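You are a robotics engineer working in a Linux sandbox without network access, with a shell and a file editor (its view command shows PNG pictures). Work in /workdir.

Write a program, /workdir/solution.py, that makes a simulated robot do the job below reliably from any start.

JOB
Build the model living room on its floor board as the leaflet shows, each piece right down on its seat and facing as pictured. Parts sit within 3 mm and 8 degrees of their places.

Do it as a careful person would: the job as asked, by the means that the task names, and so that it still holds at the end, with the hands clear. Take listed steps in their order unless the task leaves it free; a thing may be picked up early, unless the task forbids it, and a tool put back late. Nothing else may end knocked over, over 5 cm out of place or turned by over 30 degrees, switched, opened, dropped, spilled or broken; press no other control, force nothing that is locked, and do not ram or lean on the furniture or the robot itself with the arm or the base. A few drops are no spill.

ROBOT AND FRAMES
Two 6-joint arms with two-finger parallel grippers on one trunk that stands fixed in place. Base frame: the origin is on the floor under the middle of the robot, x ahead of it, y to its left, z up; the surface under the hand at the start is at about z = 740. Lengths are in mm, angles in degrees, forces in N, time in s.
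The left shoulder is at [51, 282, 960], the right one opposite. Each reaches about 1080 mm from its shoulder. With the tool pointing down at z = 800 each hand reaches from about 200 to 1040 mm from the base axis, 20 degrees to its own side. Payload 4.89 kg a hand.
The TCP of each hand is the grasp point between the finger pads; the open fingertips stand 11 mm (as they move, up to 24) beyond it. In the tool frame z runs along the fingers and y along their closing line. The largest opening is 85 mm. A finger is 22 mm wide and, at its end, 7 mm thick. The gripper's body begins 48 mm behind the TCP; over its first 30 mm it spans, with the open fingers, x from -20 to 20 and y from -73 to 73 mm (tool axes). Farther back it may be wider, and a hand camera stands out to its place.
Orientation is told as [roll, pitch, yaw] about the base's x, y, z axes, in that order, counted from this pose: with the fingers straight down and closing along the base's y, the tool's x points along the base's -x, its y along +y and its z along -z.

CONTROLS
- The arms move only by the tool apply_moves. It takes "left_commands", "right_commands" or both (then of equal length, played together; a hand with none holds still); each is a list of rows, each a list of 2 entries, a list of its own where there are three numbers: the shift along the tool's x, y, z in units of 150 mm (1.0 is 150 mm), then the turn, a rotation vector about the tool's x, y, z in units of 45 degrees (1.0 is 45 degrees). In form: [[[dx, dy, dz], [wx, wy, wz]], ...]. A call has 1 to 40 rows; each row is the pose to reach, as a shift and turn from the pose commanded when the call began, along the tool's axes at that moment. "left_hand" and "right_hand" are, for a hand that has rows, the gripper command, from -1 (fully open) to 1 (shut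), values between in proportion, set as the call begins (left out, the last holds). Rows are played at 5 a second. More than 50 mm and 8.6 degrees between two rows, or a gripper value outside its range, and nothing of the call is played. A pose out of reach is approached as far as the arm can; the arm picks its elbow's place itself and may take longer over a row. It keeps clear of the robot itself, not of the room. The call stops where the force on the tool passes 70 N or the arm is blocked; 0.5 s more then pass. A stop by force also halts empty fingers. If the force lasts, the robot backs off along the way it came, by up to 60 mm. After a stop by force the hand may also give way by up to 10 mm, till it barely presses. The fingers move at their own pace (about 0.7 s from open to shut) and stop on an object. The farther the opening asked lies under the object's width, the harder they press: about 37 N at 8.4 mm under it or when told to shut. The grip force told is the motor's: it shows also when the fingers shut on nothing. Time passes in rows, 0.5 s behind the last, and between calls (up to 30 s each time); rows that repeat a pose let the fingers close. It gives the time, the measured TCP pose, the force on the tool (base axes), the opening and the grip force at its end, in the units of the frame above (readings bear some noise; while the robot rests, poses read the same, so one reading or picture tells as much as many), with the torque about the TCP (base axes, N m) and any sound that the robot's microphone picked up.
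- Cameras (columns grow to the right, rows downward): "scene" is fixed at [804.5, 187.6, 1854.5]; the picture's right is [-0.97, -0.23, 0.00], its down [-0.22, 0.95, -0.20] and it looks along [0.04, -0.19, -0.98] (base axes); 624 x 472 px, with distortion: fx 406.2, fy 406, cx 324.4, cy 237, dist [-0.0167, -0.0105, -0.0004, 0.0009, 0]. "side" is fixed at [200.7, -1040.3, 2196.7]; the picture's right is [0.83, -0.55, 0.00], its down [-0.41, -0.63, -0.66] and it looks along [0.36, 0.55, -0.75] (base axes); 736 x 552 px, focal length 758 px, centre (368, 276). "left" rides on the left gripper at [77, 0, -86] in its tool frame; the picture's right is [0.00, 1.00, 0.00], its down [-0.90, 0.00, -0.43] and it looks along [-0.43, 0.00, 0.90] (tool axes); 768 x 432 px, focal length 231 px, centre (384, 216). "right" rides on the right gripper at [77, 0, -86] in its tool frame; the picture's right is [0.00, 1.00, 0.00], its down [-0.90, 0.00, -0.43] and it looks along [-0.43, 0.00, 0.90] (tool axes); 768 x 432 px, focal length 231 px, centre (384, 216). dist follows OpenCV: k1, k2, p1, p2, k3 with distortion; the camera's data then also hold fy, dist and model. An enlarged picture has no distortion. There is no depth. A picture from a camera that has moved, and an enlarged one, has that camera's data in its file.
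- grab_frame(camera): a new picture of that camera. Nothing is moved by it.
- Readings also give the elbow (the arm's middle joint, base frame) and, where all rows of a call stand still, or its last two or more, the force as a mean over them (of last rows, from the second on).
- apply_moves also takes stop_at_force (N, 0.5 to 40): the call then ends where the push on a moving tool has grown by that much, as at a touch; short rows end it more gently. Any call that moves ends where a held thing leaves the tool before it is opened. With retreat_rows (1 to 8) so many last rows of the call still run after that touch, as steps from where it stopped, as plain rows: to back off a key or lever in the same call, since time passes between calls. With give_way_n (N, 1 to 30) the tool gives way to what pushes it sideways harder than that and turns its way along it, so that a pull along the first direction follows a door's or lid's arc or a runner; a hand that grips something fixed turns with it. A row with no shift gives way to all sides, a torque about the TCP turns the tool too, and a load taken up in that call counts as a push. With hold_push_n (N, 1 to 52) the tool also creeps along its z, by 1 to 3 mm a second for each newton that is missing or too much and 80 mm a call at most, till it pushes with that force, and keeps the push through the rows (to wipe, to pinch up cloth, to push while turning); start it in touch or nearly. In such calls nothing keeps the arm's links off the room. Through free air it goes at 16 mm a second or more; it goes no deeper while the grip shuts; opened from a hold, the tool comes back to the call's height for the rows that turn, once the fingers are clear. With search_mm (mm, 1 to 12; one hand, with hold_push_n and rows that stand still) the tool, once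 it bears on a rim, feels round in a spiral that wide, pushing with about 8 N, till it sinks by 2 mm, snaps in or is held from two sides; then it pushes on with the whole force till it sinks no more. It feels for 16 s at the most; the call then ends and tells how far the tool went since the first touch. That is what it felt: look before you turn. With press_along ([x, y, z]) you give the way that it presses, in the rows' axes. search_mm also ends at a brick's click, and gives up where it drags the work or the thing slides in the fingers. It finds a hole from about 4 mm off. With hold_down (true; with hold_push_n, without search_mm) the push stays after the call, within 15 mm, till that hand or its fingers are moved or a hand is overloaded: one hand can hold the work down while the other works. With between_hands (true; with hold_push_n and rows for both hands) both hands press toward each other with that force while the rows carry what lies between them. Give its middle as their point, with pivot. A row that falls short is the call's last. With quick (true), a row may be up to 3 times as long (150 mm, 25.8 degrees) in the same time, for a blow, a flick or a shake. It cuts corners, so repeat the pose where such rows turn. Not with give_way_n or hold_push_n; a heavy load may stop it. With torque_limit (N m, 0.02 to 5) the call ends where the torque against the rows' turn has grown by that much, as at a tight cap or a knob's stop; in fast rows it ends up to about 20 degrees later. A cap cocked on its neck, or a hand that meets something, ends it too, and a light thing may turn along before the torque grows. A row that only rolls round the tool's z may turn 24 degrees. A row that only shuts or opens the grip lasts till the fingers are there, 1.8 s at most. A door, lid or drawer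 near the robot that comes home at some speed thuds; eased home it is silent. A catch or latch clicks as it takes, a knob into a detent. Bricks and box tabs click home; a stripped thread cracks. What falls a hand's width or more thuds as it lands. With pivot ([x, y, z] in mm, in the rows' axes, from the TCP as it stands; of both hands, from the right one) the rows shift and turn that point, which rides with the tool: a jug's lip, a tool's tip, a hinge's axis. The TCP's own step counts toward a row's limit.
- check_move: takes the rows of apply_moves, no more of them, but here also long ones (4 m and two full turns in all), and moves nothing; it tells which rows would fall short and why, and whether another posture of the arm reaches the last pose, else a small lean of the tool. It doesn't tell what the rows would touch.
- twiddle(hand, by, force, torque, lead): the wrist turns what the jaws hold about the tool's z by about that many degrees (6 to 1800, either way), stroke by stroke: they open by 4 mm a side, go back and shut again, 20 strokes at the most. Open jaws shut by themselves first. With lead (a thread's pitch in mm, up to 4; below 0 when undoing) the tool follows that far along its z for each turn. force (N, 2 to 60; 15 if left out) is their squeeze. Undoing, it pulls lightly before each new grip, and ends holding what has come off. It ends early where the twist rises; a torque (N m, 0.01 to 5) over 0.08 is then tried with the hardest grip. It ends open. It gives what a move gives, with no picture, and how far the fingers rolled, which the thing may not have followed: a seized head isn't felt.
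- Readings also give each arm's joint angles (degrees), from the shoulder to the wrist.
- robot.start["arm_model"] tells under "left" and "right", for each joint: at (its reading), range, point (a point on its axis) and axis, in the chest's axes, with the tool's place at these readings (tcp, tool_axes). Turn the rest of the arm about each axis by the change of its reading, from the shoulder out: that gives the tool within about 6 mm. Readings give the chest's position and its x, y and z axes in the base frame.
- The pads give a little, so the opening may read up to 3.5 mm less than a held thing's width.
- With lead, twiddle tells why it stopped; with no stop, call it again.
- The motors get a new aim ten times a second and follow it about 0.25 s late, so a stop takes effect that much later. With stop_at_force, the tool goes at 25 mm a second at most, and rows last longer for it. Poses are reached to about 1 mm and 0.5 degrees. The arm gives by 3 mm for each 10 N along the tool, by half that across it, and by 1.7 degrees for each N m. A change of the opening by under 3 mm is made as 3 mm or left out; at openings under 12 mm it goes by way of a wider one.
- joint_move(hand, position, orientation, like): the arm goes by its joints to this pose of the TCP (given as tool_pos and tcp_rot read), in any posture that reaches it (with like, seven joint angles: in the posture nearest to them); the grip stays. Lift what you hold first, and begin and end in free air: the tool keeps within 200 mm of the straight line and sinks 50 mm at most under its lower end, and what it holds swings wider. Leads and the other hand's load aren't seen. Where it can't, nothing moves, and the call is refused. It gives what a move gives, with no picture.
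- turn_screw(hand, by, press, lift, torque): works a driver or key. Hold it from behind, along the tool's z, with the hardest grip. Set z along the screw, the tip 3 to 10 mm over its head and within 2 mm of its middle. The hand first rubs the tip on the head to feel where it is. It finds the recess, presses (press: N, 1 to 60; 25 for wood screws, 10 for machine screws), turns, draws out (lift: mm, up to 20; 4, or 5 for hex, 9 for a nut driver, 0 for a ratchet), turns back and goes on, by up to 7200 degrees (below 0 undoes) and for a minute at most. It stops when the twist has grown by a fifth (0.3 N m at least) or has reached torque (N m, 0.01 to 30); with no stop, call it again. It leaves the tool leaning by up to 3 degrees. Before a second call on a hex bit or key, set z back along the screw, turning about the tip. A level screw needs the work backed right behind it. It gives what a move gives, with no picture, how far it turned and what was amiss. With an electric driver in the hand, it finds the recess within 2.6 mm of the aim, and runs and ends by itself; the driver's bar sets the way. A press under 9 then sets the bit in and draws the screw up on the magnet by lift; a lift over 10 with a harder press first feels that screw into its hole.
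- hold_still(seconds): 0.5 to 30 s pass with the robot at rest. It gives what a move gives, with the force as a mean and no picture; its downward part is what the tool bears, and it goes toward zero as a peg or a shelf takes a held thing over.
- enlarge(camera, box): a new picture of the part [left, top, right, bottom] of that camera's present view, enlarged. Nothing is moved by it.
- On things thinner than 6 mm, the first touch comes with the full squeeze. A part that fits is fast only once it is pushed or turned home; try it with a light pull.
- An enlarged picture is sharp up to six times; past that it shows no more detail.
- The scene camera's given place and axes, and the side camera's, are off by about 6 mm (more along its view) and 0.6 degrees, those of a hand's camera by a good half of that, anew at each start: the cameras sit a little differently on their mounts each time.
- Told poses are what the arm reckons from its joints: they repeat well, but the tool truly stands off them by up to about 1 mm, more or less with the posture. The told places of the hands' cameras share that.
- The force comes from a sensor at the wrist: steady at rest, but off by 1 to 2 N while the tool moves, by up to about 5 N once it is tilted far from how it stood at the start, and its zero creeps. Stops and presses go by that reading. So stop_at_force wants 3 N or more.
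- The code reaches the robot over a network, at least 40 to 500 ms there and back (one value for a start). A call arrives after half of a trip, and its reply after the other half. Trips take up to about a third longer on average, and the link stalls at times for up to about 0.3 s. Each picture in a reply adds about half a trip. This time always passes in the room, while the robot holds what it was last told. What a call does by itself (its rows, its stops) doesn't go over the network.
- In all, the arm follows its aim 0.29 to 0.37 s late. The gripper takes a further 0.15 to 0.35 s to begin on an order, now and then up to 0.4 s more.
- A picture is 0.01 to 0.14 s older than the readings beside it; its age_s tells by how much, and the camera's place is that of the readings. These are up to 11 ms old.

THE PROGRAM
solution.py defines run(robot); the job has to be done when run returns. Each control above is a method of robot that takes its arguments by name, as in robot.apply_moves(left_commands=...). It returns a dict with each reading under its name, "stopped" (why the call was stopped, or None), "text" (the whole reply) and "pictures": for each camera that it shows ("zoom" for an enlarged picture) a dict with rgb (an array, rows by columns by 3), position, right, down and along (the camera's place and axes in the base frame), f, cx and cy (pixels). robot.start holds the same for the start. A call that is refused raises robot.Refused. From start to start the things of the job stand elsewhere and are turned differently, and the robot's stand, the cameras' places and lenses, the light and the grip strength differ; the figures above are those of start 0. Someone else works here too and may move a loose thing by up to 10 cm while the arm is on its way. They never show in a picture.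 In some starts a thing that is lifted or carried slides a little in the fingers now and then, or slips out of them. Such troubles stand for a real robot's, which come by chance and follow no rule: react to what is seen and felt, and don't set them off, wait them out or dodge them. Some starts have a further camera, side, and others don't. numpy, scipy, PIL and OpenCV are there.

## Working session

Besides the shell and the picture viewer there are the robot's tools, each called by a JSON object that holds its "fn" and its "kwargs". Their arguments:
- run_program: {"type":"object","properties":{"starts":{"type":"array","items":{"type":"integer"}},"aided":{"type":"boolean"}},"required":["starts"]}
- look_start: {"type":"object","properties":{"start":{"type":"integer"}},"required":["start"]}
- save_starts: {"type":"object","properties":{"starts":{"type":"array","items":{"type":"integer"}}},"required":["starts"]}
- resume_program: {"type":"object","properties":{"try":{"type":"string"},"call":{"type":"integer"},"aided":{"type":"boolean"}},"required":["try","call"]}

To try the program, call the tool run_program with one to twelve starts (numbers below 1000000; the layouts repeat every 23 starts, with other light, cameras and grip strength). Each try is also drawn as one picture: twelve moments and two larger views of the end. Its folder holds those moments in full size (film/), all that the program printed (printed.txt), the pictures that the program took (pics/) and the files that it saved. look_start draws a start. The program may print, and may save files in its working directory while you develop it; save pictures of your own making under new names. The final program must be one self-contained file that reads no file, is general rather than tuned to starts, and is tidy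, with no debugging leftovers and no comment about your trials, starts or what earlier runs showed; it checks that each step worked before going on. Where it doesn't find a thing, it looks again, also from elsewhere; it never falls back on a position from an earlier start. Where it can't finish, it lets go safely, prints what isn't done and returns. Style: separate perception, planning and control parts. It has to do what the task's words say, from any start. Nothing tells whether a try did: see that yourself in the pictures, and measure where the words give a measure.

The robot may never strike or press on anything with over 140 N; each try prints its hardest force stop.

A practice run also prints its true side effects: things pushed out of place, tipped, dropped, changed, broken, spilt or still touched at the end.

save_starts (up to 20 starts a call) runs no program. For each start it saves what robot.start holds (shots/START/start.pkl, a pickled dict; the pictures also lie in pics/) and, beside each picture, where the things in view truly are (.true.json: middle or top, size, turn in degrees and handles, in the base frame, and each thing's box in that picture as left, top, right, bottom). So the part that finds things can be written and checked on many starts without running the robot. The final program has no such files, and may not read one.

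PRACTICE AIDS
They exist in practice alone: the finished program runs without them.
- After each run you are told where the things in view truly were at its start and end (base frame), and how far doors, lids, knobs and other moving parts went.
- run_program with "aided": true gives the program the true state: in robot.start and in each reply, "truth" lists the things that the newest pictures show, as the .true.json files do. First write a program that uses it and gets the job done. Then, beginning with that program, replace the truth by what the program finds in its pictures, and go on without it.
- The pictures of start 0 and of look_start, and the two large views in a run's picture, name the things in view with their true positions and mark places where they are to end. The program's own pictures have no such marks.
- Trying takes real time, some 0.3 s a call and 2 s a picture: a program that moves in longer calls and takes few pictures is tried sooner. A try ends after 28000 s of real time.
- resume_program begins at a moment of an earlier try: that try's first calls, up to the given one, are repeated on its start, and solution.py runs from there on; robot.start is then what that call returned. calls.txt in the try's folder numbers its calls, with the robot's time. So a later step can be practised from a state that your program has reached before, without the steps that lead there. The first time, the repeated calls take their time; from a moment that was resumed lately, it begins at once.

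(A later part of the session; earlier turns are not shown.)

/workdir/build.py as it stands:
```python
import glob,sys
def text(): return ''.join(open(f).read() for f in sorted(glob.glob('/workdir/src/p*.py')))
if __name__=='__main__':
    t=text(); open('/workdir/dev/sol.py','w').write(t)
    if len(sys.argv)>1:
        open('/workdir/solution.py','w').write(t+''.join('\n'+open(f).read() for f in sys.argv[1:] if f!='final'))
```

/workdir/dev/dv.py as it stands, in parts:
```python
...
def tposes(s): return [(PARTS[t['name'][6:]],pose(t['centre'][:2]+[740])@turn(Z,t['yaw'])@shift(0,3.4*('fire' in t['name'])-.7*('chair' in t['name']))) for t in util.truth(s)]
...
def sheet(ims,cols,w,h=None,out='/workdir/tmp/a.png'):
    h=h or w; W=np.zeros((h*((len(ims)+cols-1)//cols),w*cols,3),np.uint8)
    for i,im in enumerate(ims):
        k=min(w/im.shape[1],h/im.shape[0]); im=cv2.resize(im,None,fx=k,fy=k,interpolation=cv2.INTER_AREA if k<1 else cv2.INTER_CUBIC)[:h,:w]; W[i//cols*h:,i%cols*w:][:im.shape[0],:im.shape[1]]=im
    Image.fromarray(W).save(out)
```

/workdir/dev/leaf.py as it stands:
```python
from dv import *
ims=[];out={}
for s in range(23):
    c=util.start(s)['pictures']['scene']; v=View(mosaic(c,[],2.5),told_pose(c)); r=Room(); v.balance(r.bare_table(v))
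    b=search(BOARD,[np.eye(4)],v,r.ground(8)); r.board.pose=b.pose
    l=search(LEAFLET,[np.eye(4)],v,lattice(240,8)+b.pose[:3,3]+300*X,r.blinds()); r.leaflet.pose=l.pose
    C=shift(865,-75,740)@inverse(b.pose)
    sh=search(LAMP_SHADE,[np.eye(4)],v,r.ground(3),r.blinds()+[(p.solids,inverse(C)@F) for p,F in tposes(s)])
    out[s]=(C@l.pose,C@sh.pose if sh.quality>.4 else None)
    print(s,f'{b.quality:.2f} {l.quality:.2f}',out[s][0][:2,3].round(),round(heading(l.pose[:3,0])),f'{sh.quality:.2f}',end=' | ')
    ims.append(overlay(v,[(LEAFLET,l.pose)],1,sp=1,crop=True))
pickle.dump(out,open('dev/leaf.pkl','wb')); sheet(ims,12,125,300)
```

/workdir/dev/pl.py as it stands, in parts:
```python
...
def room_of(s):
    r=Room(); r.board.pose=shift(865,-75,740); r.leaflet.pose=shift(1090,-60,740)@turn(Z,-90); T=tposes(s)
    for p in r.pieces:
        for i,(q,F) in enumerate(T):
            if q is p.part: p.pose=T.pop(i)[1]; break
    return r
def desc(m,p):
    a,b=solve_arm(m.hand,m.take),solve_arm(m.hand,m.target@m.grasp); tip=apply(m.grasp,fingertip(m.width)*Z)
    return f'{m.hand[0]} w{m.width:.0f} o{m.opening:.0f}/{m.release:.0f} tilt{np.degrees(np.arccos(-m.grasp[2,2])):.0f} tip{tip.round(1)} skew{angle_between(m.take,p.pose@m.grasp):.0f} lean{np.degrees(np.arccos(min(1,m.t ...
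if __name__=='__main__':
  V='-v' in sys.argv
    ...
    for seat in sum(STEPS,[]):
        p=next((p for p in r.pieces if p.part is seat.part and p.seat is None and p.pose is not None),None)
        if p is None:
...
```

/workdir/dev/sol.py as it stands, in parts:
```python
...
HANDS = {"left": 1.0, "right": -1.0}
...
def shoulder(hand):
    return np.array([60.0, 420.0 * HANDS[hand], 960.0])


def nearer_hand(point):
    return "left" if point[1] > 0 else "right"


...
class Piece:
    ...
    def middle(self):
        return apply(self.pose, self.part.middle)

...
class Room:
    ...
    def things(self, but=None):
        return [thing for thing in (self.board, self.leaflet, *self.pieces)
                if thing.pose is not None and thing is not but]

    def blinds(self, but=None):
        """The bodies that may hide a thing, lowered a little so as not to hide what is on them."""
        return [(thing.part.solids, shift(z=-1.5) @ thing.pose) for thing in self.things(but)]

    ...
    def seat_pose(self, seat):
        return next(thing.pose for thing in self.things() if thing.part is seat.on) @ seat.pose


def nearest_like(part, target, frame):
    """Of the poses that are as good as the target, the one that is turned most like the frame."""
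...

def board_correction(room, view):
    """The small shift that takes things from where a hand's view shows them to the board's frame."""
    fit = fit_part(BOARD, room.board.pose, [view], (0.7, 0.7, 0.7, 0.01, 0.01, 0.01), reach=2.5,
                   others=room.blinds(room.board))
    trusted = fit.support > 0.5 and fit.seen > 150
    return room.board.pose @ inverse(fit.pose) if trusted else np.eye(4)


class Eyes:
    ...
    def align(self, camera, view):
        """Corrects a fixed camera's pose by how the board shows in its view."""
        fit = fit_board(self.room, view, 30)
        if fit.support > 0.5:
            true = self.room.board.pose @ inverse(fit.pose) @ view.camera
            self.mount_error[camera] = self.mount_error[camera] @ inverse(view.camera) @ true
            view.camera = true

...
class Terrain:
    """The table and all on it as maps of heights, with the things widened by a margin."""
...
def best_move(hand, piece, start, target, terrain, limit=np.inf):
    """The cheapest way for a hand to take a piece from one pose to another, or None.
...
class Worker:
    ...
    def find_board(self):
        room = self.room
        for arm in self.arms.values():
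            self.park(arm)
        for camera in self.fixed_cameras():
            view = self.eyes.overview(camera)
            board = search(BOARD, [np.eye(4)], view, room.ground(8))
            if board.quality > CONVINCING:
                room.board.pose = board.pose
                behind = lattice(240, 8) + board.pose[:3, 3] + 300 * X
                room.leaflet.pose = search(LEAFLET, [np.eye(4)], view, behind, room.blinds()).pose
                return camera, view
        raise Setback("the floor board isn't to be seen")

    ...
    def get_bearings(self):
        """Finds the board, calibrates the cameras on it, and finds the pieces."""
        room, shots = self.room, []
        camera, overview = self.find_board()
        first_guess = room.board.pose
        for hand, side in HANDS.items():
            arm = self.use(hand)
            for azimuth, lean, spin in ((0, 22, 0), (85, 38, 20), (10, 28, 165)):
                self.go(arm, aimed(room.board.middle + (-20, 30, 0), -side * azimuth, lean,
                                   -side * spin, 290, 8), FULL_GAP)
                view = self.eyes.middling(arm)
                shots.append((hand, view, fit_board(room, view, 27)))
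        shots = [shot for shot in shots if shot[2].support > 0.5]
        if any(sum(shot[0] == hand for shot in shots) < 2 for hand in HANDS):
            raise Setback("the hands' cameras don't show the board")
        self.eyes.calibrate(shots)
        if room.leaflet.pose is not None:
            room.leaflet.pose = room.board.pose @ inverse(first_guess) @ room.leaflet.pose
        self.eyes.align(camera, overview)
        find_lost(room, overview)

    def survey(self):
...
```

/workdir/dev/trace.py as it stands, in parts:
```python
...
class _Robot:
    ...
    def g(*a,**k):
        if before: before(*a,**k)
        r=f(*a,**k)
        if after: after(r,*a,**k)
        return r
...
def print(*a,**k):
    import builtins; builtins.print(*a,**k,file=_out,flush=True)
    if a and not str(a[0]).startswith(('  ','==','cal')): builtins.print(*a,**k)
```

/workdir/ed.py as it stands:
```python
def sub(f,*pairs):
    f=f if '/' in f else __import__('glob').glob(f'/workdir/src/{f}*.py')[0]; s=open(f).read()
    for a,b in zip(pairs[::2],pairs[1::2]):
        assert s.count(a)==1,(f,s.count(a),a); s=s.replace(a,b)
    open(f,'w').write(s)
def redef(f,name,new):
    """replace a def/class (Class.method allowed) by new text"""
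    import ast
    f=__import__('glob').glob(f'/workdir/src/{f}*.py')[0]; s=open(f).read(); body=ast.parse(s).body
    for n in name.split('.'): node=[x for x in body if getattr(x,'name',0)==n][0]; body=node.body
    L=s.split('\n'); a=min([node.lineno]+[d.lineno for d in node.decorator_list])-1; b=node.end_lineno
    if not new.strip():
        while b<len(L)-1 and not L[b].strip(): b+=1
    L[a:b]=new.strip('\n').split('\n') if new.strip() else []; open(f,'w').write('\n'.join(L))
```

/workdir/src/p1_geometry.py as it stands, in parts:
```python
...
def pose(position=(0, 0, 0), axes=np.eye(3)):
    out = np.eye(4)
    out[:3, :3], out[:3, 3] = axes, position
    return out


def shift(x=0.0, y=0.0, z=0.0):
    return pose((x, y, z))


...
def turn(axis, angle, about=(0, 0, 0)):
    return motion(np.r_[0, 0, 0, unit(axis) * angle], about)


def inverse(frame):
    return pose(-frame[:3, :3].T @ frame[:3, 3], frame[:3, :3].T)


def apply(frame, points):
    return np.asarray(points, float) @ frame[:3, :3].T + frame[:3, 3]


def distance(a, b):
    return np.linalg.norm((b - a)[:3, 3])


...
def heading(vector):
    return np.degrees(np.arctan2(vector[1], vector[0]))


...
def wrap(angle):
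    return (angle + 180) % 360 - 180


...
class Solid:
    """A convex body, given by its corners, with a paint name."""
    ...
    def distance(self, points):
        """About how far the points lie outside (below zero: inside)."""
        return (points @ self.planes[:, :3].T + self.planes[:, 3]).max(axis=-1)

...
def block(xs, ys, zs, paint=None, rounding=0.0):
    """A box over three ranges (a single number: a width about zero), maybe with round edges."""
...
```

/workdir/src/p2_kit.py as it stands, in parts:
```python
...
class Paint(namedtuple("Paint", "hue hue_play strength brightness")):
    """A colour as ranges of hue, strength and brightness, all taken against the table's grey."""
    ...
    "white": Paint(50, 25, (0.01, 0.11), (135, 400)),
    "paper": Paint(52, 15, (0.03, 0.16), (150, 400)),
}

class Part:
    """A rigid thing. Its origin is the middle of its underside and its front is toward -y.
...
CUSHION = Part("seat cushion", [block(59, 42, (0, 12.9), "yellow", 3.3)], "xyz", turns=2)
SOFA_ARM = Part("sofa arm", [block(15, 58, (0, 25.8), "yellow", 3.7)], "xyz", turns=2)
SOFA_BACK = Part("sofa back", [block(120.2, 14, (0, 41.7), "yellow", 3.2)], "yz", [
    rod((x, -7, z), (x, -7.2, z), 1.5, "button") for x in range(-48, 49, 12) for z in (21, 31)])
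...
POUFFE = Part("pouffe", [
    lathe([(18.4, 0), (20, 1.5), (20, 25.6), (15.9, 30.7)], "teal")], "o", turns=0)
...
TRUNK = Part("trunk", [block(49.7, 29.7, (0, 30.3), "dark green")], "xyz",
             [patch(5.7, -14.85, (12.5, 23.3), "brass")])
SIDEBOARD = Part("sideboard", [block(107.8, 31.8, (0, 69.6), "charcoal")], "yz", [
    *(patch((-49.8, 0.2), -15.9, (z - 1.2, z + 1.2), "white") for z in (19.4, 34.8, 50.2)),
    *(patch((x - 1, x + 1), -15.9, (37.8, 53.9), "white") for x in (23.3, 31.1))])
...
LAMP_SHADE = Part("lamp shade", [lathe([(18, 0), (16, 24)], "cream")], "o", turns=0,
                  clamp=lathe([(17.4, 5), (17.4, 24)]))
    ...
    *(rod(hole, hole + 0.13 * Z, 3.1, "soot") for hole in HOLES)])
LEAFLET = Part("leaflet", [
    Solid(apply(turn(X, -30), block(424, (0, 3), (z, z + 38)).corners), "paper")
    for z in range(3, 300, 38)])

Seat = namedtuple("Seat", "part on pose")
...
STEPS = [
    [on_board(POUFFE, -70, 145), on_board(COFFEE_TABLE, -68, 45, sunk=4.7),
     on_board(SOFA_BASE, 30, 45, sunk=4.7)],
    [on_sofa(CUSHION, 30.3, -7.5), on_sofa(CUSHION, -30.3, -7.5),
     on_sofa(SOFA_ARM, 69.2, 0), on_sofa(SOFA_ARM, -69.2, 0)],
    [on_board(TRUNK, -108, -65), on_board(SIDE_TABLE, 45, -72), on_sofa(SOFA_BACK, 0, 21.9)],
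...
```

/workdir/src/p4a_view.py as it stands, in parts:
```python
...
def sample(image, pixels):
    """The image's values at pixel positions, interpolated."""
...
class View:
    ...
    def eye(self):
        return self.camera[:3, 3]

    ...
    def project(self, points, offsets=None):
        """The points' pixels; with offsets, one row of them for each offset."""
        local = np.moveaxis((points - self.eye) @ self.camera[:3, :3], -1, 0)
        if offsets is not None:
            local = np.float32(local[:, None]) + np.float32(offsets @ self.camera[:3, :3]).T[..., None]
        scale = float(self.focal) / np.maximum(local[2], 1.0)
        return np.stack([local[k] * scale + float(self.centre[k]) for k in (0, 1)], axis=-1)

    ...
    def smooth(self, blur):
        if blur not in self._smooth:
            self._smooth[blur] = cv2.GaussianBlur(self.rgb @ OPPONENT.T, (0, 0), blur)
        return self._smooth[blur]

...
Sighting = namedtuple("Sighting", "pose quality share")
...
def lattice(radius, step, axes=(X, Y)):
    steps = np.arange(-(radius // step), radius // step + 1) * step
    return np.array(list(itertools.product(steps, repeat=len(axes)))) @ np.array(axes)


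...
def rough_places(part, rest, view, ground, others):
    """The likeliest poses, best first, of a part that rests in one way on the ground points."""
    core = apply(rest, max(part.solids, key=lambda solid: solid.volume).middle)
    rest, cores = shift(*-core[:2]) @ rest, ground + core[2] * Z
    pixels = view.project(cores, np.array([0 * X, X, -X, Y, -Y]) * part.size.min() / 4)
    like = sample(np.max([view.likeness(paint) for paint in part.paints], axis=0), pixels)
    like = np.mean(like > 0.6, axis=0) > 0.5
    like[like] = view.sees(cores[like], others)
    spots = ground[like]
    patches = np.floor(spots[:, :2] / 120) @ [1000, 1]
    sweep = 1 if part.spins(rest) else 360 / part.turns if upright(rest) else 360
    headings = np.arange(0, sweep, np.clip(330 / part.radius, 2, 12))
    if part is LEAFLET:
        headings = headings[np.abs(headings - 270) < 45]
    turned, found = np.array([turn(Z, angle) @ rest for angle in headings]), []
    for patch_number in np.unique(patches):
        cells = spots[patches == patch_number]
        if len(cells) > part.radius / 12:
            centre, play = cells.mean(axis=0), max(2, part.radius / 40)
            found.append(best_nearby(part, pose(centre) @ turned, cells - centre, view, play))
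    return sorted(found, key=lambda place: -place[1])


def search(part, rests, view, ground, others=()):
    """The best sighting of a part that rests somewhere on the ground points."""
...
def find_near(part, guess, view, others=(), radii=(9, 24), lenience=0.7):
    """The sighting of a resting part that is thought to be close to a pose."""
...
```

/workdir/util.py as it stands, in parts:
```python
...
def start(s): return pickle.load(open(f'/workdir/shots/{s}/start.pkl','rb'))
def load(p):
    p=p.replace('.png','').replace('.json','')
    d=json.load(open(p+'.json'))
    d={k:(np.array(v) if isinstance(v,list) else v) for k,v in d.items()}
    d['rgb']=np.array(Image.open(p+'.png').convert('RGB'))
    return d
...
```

View /workdir/tmp/a.png

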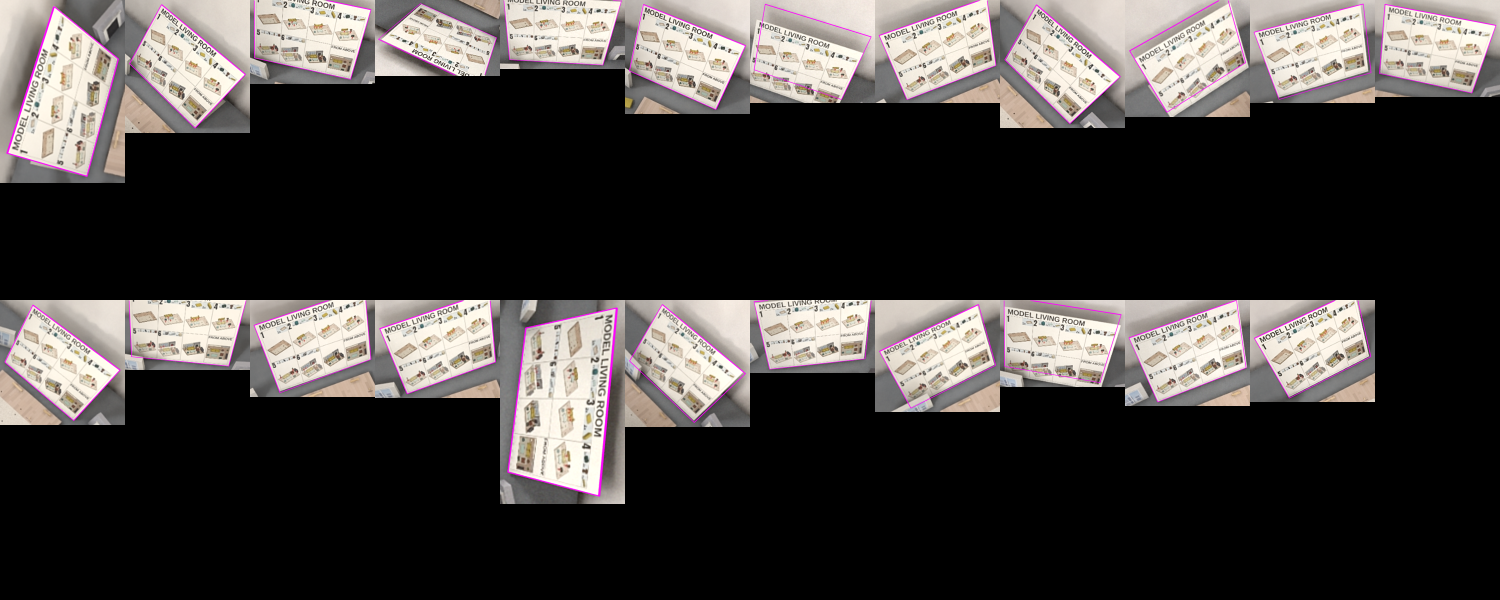

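```bash
cd /workdir && python3 - <<'E'
from ed import *
sub('dev/pl.py',"r.leaflet.pose=shift(1090,-60,740)@turn(Z,-90); T=tposes(s)","r.leaflet.pose,sh=pickle.load(open('/workdir/dev/leaf.pkl','rb'))[s%23]; T=tposes(s)+[(LAMP_SHADE,sh)]",
"p=next((p for p in r.pieces if p.part is seat.part and p.seat is None and p.pose is not None),None)","p=min((p for p in r.pieces if p.part is seat.part and p.seat is None and p.pose is not None),key=lambda p:distance(p.pose,r.seat_pose(seat)),default=None)")
E
(python3 dev/pl.py 0 1 3 4 5 6 7 8 9 10 11 > tmp/pl_a.txt 2>&1 &) ; timeout 560 python3 dev/pl.py 12 13 14 15 16 17 18 19 20 21 22 > tmp/pl_b.txt 2>&1; cat tmp/pl_a.txt | head -40 | cut -c1-150
```

```text
start 0 39s 
  seat cushion [655. 255.] l w59 o77/70 tilt5 tip[ -0.  -10.5   3.4] skew0 lean0 sl13/345 j6 19/3 c3.7 rows 17 4s
  sofa back [865. 375.] l w14 o32/25 tilt0 tip[ 0.   0.  10.4] skew0 lean0 sl35/120 j6 61/84 c0.6 rows 4 3s
  fireplace wall [ 715. -435.] r w20 o57/31 tilt0 tip[16.   0.  93.3] skew32 lean0 sl9/257 j6 107/75 c2.4 rows 16 3s
  window wall [865. 315.] l w20 o49/31 tilt0 tip[-12.    0.   87.3] skew24 lean0 sl8/105 j6 -81/-93 c1.4 rows 8 4s
start 1 59s 
  seat cushion [775. 225.] l w59 o77/70 tilt0 tip[-0.  -0.   3.4] skew0 lean0 sl97/187 j6 -18/-40 c2.4 rows 3 2s
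  seat cushion  r w42 o60/50 tilt5 tip[19.5  0.   3.4] skew0 lean0 sl5/36 j6 -11/-78 c5.8 rows 12 1s
  seat cushion [865. 225.] l w59 o77/70 tilt0 tip[-0.  -0.   3.4] skew0 lean0 sl42/98 j6 3/4 c2.1 rows 2 1s
  sofa back NO PLAN [986. 221.]
  fireplace wall [ 775. -525.] r w20 o55/31 tilt0 tip[-8.   0.  93.3] skew24 lean0 sl9/192 j6 64/72 c1.6 rows 12 1s
  window wall [865. 315.] l w20 o48/31 tilt0 tip[-20.    0.   84.3] skew20 lean0 sl4/107 j6 -85/-94 c1.3 rows 8 1s
start 3 16s 
  seat cushion [685. 225.] l w59 o65/70 tilt5 tip[ -0.  -10.5   3.4] skew0 lean0 sl11/307 j6 4/6 c5.8 rows 15 1s
  sideboard [ 625. -345.] r w32 o41/43 tilt0 tip[ 0.   0.  58.8] skew4 lean0 sl34/351 j6 -95/-6 c1.9 rows 15 3s
  fireplace wall [ 715. -495.] r w20 o51/31 tilt0 tip[ 0.   0.  93.3] skew16 lean0 sl12/254 j6 84/72 c0.9 rows 14 1s
  window wall [865. 315.] l w20 o46/31 tilt0 tip[12.   0.  87.3] skew20 lean0 sl9/102 j6 88/89 c1.1 rows 7 1s
start 4 76s 
  seat cushion [655. 195.] l w59 o77/70 tilt0 tip[-0.  -0.   3.4] skew0 lean0 sl31/293 j6 6/9 c2.2 rows 12 1s
  sofa back NO PLAN [970. 205.]
  fireplace wall [ 745. -525.] r w20 o58/31 tilt0 tip[ 0.   0.  93.3] skew40 lean0 sl14/220 j6 83/70 c3.1 rows 17 2s
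  window wall [865. 315.] l w20 o48/31 tilt0 tip[-12.    0.   87.3] skew20 lean0 sl7/105 j6 -84/-93 c1.2 rows 8 2s
start 5 20s 
  seat cushion [685. 225.] l w59 o77/70 tilt0 tip[-0.  -4.5  3.4] skew0 lean0 sl16/279 j6 20/6 c2.5 rows 14 1s
  fireplace wall [ 715. -435.] r w20 o53/31 tilt0 tip[ 0.   0.  93.3] skew20 lean0 sl8/258 j6 86/77 c1.2 rows 15 2s
  window wall [865. 315.] l w20 o46/31 tilt0 tip[12.   0.  87.3] skew20 lean0 sl19/102 j6 80/89 c1.1 rows 6 2s
start 6 18s 
  seat cushion [745. 225.] l w59 o77/70 tilt0 tip[-0.  -0.   3.4] skew0 lean0 sl116/216 j6 2/5 c2.2 rows 4 2s
  seat cushion [745. 225.] l w59 o77/70 tilt0 tip[-0.  -0.   3.4] skew0 lean0 sl38/216 j6 11/5 c2.2 rows 7 2s
  sofa back [865. 255.] l w14 o34/25 tilt0 tip[ 0.   0.  10.4] skew4 lean0 sl11/104 j6 -96/-88 c0.3 rows 6 1s
  window wall [865. 315.] l w20 o52/31 tilt0 tip[12.   0.  87.3] skew28 lean0 sl7/102 j6 72/89 c1.8 rows 8 2s
start 7 80s 
  seat cushion [655. 195.] l w59 o77/70 tilt0 tip[-0.  -0.   3.4] skew0 lean0 sl131/293 j6 -27/9 c2.5 rows 6 2s
  seat cushion [865. 225.] l w59 o77/70 tilt0 tip[-0.  -0.   3.4] skew0 lean0 sl43/98 j6 4/4 c2.1 rows 2 1s
  sofa back NO PLAN [982. 252.]
  sideboard [ 595. -225.] r w32 o39/43 tilt0 tip[ 0.   0.  58.8] skew4 lean0 sl26/352 j6 -92/6 c1.9 rows 17 2s
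  fireplace wall [ 715. -435.] r w20 o51/31 tilt0 tip[ 0.   0.  93.3] skew16 lean0 sl10/258 j6 87/77 c0.9 rows 14 1s
  window wall [865. 315.] l w20 o46/31 tilt0 tip[-24.    0.   84.3] skew16 lean0 sl4/107 j6 -87/-94 c1.1 rows 7 1s
start 8 16s 
  seat cushion [625. 195.] l w59 o77/70 tilt0 tip[-0.  -0.   3.4] skew0 lean0 sl117/322 j6 24/9 c2.3 rows 8 1s
```

```bash
cd /workdir && sleep 30; cat tmp/pl_a.txt tmp/pl_b.txt | grep -E "start|NO PLAN|None" | tr '\n' ' ' | cut -c1-1500; echo; python3 - <<'E'
import sys; sys.path.insert(0,'dev')
from pl import *
for s in range(23):
    r=room_of(s)
    for p in r.pieces:
        if p.part in (SOFA_BACK,SIDEBOARD):
            h=nearer_hand(p.middle); d=(p.middle-shoulder(h))[:2]
            print(s,p.part.name[:6],round(np.linalg.norm(d)),round(wrap(heading(p.pose[:3,1])-heading(d))),end='; ')
E
```

```text
start 0 39s  start 1 59s    sofa back NO PLAN [986. 221.] start 3 16s  start 4 76s    sofa back NO PLAN [970. 205.] start 5 20s  start 6 18s  start 7 80s    sofa back NO PLAN [982. 252.] start 8 16s  start 9 59s    sideboard NO PLAN [ 985. -381.] start 10 20s  start 11 17s  start 12 38s  start 13 19s  start 14 15s  start 15 15s  start 16 14s  start 17 15s  start 18 15s  start 19 17s  start 20 16s  start 21 164s    pouffe NO PLAN [ 856. -205.] start 22 77s    trunk NO PLAN [ 995. -459.] 

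0 sofa b 890 -20; 0 sidebo 906 2; 1 sofa b 947 0; 1 sidebo 919 13; 2 sofa b 880 19; 2 sidebo 925 -17; 3 sofa b 864 -8; 3 sidebo 905 -4; 4 sofa b 935 11; 4 sidebo 921 2; 5 sofa b 856 13; 5 sidebo 917 9; 6 sofa b 931 3; 6 sidebo 909 -11; 7 sofa b 937 15; 7 sidebo 913 -7; 8 sofa b 855 12; 8 sidebo 928 5; 9 sofa b 894 -7; 9 sidebo 926 -6; 10 sofa b 858 16; 10 sidebo 912 0; 11 sofa b 889 16; 11 sidebo 902 -5; 12 sofa b 877 -15; 12 sidebo 924 6; 13 sofa b 907 -24; 13 sidebo 921 -11; 14 sofa b 884 25; 14 sidebo 928 -6; 15 sofa b 966 -17; 15 sidebo 906 -4; 16 sofa b 939 5; 16 sidebo 911 -10; 17 sofa b 971 38; 17 sidebo 922 -6; 18 sofa b 904 0; 18 sidebo 921 -10; 19 sofa b 947 5; 19 sidebo 915 -14; 20 sofa b 906 18; 20 sidebo 910 -2; 21 sofa b 881 11; 21 sidebo 937 -2; 22 sofa b 868 18; 22 sidebo 921 1; 
```

```bash
cd /workdir && cat > dev/top.py <<'E'
from pl import *
def top(r,extra=(),k=.75):
    im=np.full((int(700*k),int(1100*k),3),255,np.uint8)
    px=lambda P:np.int32(np.c_[480-P[:,1],1250-P[:,0]]*k)
    for t in r.things():
        for s in t.part.solids:
            P=apply(t.pose,s.corners); g=int(230-min(200,(P[:,2].max()-740)*1.6)); h=cv2.convexHull(px(P)); cv2.fillConvexPoly(im,h,(g,g,g)); cv2.polylines(im,[h],True,(0,0,0))
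    for t in r.things(): cv2.putText(im,t.part.name[:7],tuple(px(t.middle[None])[0]-(20,0)),0,.4,(255,0,0))
    for P in extra:
        for u,v in px(P): cv2.circle(im,(int(u),int(v)),0,(0,0,255))
    return im
if __name__=='__main__':
    sheet([top(room_of(s)) for s in (1,7,9,22,21)]+[util.start(21)['pictures']['scene']['rgb']],2,740,470)
E
python3 dev/top.py
```

```text
(no output)
```

View /workdir/tmp/a.png

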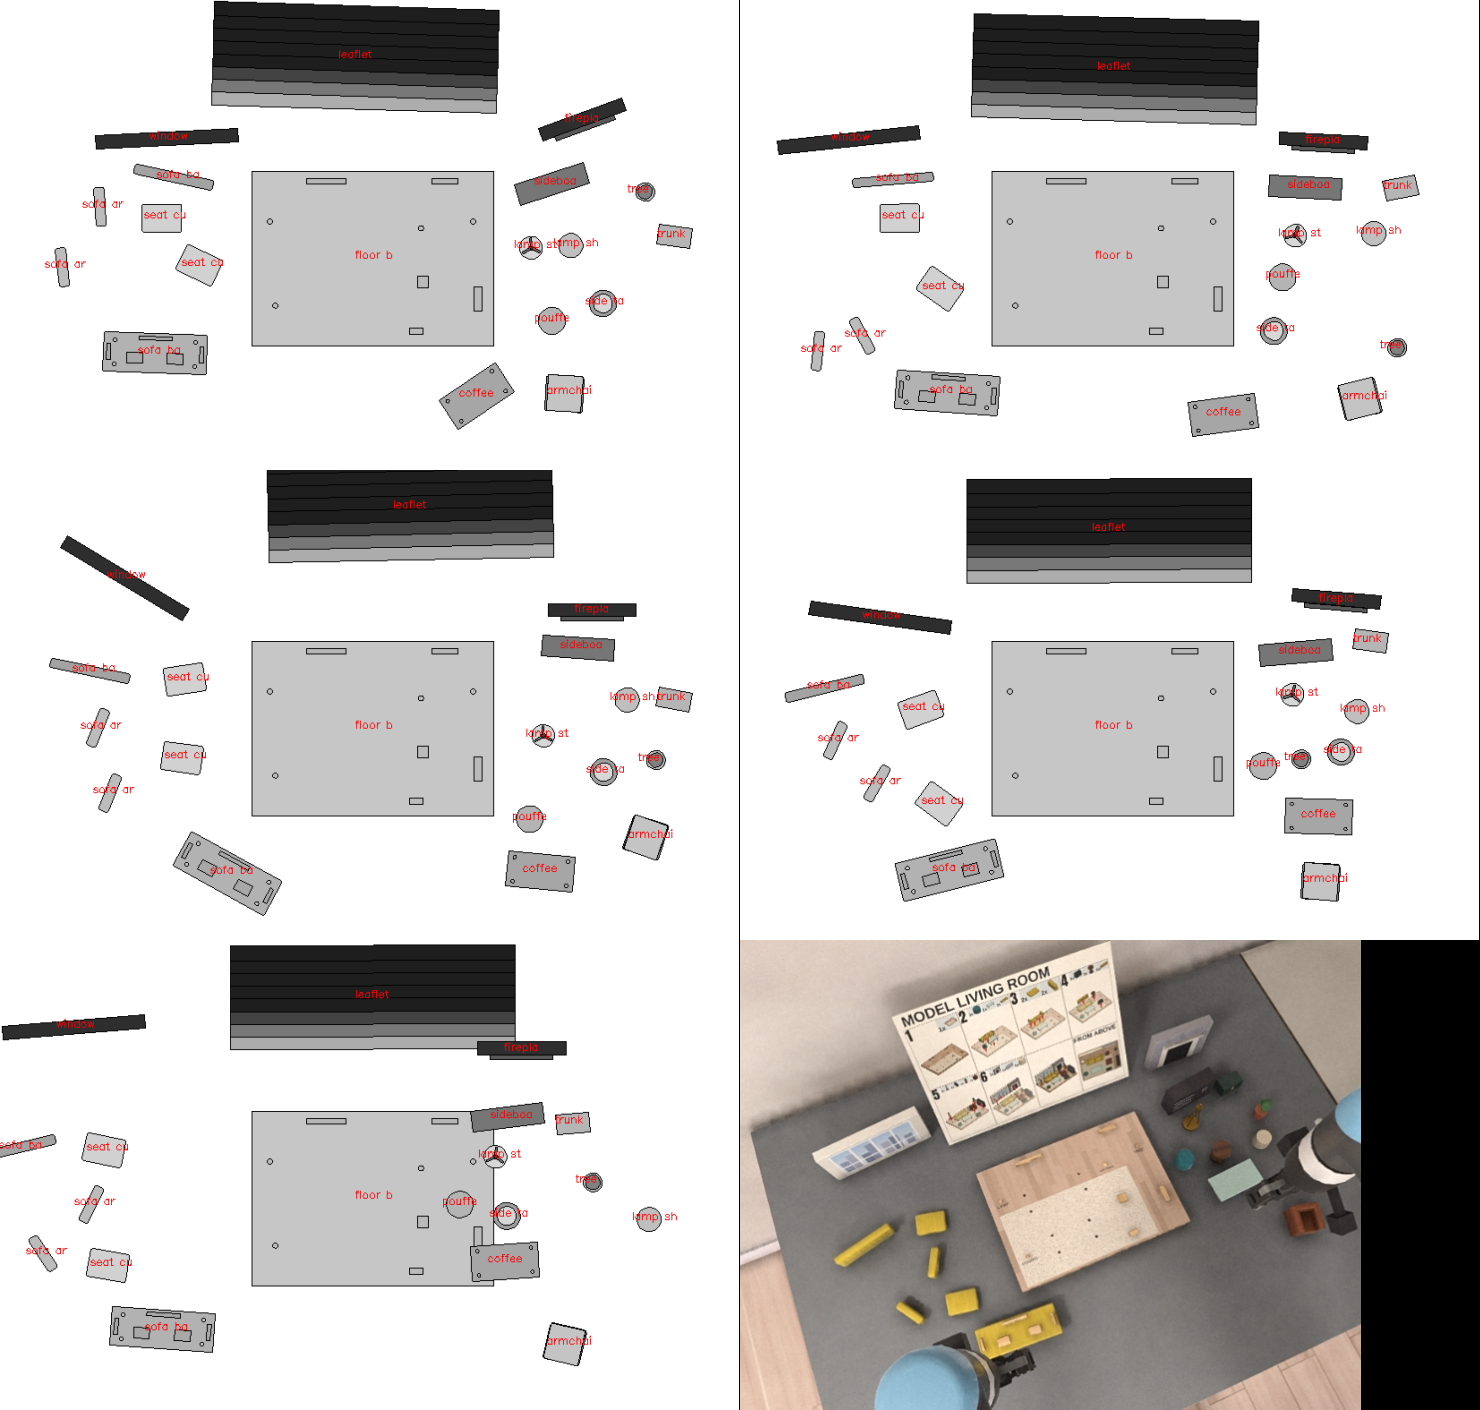

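```bash
cd /workdir && python3 dev/pl.py -v 6 | cut -c1-140 | tail -22; python3 - <<'E'
import sys; sys.path.insert(0,'dev')
from pl import *
r=room_of(6)
for seat in STEPS[0]:
    p=next(p for p in r.pieces if p.part is seat.part); p.pose=r.seat_pose(seat); p.seat=seat
for seat in STEPS[1]:
    S=r.seat_pose(seat); p=min((p for p in r.pieces if p.part is seat.part and p.seat is None),key=lambda p:distance(p.pose,S)); T=Terrain(r,p)
    for h in HANDS:
        for st in (None,p.pose):
            m=best_move(h,p,st,nearest_like(p.part,S,p.pose),T)
            print(p.part.name,st is None,m and desc(m._replace(take=p.pose@m.grasp),p))
    p.pose=S;p.seat=seat
E
```

```text
pouffe 64008 4 506 0.5; coffee table 17308 4 1241 0.5; sofa base 19648 8 2243 0.6; seat cushion 73956 4 577 2.6; sofa arm 57988 4 523 2.2; t
  pouffe  r w40 o58/51 tilt5 tip[0.  0.  6.1] skew0 lean0 sl140/28 j6 -91/-66 c0.7 rows 13 2s
  coffee table  r w52 o70/63 tilt0 tip[ 0.   0.  26.5] skew0 lean0 sl250/89 j6 -71/-71 c1.0 rows 13 0s
  sofa base  l w58 o76/69 tilt20 tip[ 0.   0.  20.6] skew0 lean0 sl283/15 j6 -76/-74 c1.9 rows 14 0s
  seat cushion [745. 225.] l w59 o77/70 tilt0 tip[-0.  -0.   3.4] skew0 lean0 sl116/216 j6 2/5 c2.2 rows 4 2s
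  seat cushion  r w42 o60/53 tilt5 tip[18.   0.   3.4] skew0 lean0 sl12/35 j6 -57/-78 c3.9 rows 12 1s
  seat cushion [745. 225.] l w59 o77/70 tilt0 tip[-0.  -0.   3.4] skew0 lean0 sl38/216 j6 11/5 c2.2 rows 7 2s
  seat cushion  l w42 o60/53 tilt5 tip[-15.    0.    3.4] skew0 lean0 sl225/10 j6 -88/-74 c4.1 rows 12 1s
  sofa arm  l w58 o70/66 tilt35 tip[ 7.5  0.  14.4] skew0 lean0 sl53/8 j6 -120/-71 c4.3 rows 16 1s
  sofa arm  l w58 o76/66 tilt15 tip[-4.5  0.   6.9] skew0 lean0 sl63/33 j6 -85/-78 c2.6 rows 12 1s
  trunk  r w50 o68/61 tilt5 tip[0.  1.5 7.6] skew0 lean0 sl34/195 j6 -52/12 c0.8 rows 20 1s
  side table  r w40 o58/51 tilt0 tip[-0.   0.  30.8] skew0 lean0 sl142/29 j6 -57/-40 c0.1 rows 15 1s
  sofa back [865. 255.] l w14 o34/25 tilt0 tip[ 0.   0.  10.4] skew4 lean0 sl11/104 j6 -96/-88 c0.3 rows 6 1s
  sofa back  l w14 o32/25 tilt35 tip[ 6.   0.  22.4] skew0 lean0 sl122/15 j6 -100/-77 c2.0 rows 12 0s
  lamp stand  r w13 o31/24 tilt25 tip[-2.2  3.9 69.4] skew0 lean0 sl158/29 j6 -56/-8 c0.8 rows 20 1s
  sideboard  r w32 o50/43 tilt10 tip[-3.   0.  40.8] skew0 lean0 sl21/196 j6 -90/4 c1.4 rows 12 0s
  tree  r w28 o46/39 tilt0 tip[ 0.   0.  13.5] skew0 lean0 sl122/41 j6 12/32 c0.1 rows 10 1s
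  armchair  r w56 o74/67 tilt0 tip[ 0.   3.  35.2] skew0 lean0 sl209/107 j6 -7/100 c1.6 rows 19 0s
  fireplace wall  r w20 o38/31 tilt50 tip[48.   0.  39.3] skew0 lean1 sl6/8 j6 99/76 c6.0 rows 8 0s
  window wall [865. 315.] l w20 o52/31 tilt0 tip[12.   0.  87.3] skew28 lean0 sl7/102 j6 72/89 c1.8 rows 8 2s
  window wall  l w20 o38/31 tilt50 tip[-84.    0.   90.3] skew0 lean3 sl89/8 j6 58/90 c7.0 rows 16 1s
  lamp shade  r w35 o53/46 tilt25 tip[2.8 1.  8.5] skew0 lean0 sl177/27 j6 -33/-2 c1.1 rows 21 1s
seat cushion True None
seat cushion False None
seat cushion True r w42 o53/53 tilt0 tip[13.5  0.   3.4] skew0 lean0 sl-42/24 j6 -55/-76 c2.5
seat cushion False None
seat cushion True l w42 o53/53 tilt5 tip[-15.    0.    3.4] skew0 lean0 sl50/10 j6 -82/-74 c3.5
seat cushion False None
seat cushion True None
seat cushion False None
sofa arm True l w58 o66/66 tilt40 tip[ 9.   0.  12.9] skew0 lean0 sl46/15 j6 58/109 c2.5
sofa arm False l w58 o70/66 tilt35 tip[ 7.5  0.  14.4] skew0 lean0 sl53/8 j6 -120/-71 c4.1
sofa arm True r w58 o64/64 tilt0 tip[4.5 0.  5.4] skew0 lean0 sl-149/29 j6 -41/-78 c1.9
sofa arm False None
sofa arm True l w58 o66/66 tilt15 tip[-4.5  0.   5.4] skew0 lean0 sl63/33 j6 -85/-78 c2.2
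sofa arm False l w58 o76/66 tilt15 tip[-4.5  0.   6.9] skew0 lean0 sl63/33 j6 -85/-78 c2.4
sofa arm True r w58 o66/66 tilt25 tip[-9.   0.   6.9] skew0 lean0 sl-204/16 j6 -73/-74 c2.3
sofa arm False None
```

```bash
cd /workdir && python3 - <<'E'
from ed import *
sub('p4a','''    if part is LEAFLET:
        headings = headings[np.abs(headings - 270) < 45]
''','')
sub('p2','''LEAFLET = Part("leaflet", [
    Solid(apply(turn(X, -30), block(424, (0, 3), (z, z + 38)).corners), "paper")
    for z in range(3, 300, 38)])
''','''LEAFLET_PLANE = turn(X, -30)
LEAFLET = Part("leaflet", [
    Solid(apply(LEAFLET_PLANE, block(424, (0, 3), (z, z + 38)).corners), "white")
    for z in range(3, 300, 38)])
''','''    "paper": Paint(52, 15, (0.03, 0.16), (150, 400)),
''','')
sub('p4b','''def board_correction(''','''def find_leaflet(room, view):
    """The pose behind the board in which the leaflet's margin is lighter than all round it."""
    def border(grown):
        x, low, high = 212 + grown, 3 - grown, 307 + grown
        corners = [(-x, 0, high), (-x, 0, low), (x, 0, low), (x, 0, high), (-x, 0, high)]
        return np.vstack([np.linspace(a, b, 18)[1:-1] for a, b in itertools.pairwise(corners)])

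    def contrast(frame, offsets):
        inside, outside = (sample(light, view.project(apply(frame @ LEAFLET_PLANE, border(grown)),
                                                      offsets)) for grown in (-4, 5))
        return np.tanh((inside - outside) / 0.4).mean(axis=1)

    light, frame = np.log(view.smooth(1.5)[..., 0] + 1), room.board.pose @ shift(220) @ turn(Z, -90)
    for offsets, angles in ((lattice(180, 4), range(-20, 21, 2)), (lattice(8, 1), (-1, 0, 1))):
        scores = np.array([contrast(frame @ turn(Z, angle), offsets) for angle in angles])
        angle, offset = np.unravel_index(scores.argmax(), scores.shape)
        frame = pose(offsets[offset]) @ frame @ turn(Z, angles[angle])
    return frame


def board_correction(''')
sub('p6','''                behind = lattice(240, 8) + board.pose[:3, 3] + 300 * X
                room.leaflet.pose = search(LEAFLET, [np.eye(4)], view, behind, room.blinds()).pose
''','''                room.leaflet.pose = find_leaflet(room, view)
''','''        if room.leaflet.pose is not None:
            room.leaflet.pose = room.board.pose @ inverse(first_guess) @ room.leaflet.pose
        self.eyes.align(camera, overview)
''','''        self.eyes.align(camera, overview)
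        room.leaflet.pose = find_leaflet(room, overview)
''','''        first_guess = room.board.pose
''','')
sub('dev/leaf.py',"l=search(LEAFLET,[np.eye(4)],v,lattice(240,8)+b.pose[:3,3]+300*X,r.blinds())","l=Sighting(find_leaflet(r,v),0,0)",
"    C=shift(865,-75,740)@inverse(b.pose)\n","""    d=[(F-g.pose)[:3,3] for p,F in tposes(s) if p in(CUSHION,SIDEBOARD,POUFFE,TRUNK,SOFA_ARM) for g in [find_near(p,F,v,(),(24,),0)] if g.quality>.5]
    C=pose(np.median(d,axis=0)); B=pose((C@b.pose)[:3,3]*[1,1,0]+740*Z)
""","else None)\n","else None,B)\n","{b.quality:.2f} {l.quality:.2f}',","',B[:2,3].round(),",",f'{sh.quality:.2f}'","")
sub('dev/pl.py',"r.board.pose=shift(865,-75,740); r.leaflet.pose,sh=","r.leaflet.pose,sh,r.board.pose=")
E
python3 build.py; time python3 dev/leaf.py
```

```text
0  [868. -77.] [1051.  -81.] -89 | 1  [866. -77.] [1088.  -48.] -92 | 2  [868. -76.] [1089.   14.] -89 | 3  [866. -73.] [1086.  -76.] -88 | 4  [861. -76.] [1081.  -86.] -93 | 5  [863. -80.] [1089.   21.] -89 | 6  [865. -75.] [1058.  -85.] -88 | 7  [865. -76.] [1068.  -76.] -92 | 8  [865. -75.] [1070.  -75.] -91 | 9  [865. -75.] [1082. -130.] -88 | 10  [867. -78.] [1080.  -28.] -90 | 11  [864. -75.] [1082. -104.] -91 | 12  [864. -79.] [1040.  -80.] -90 | 13  [868. -75.] [1091.  -54.] -90 | 14  [865. -74.] [1053.  -83.] -90 | 15  [862. -78.] [1073.  -81.] -89 | 16  [865. -76.] [1082.  -76.] -90 | 17  [864. -76.] [1070.  -79.] -89 | 18  [862. -73.] [1058.  -82.] -88 | 19  [865. -74.] [1077.   -2.] -89 | 20  [865. -74.] [1073.  -48.] -90 | 21  [868.  24.] [1088.   24.] -90 | 22  [866. -72.] [1085.  -63.] -90 | 
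real	2m43.983s
user	2m43.665s
sys	0m3.688s
```

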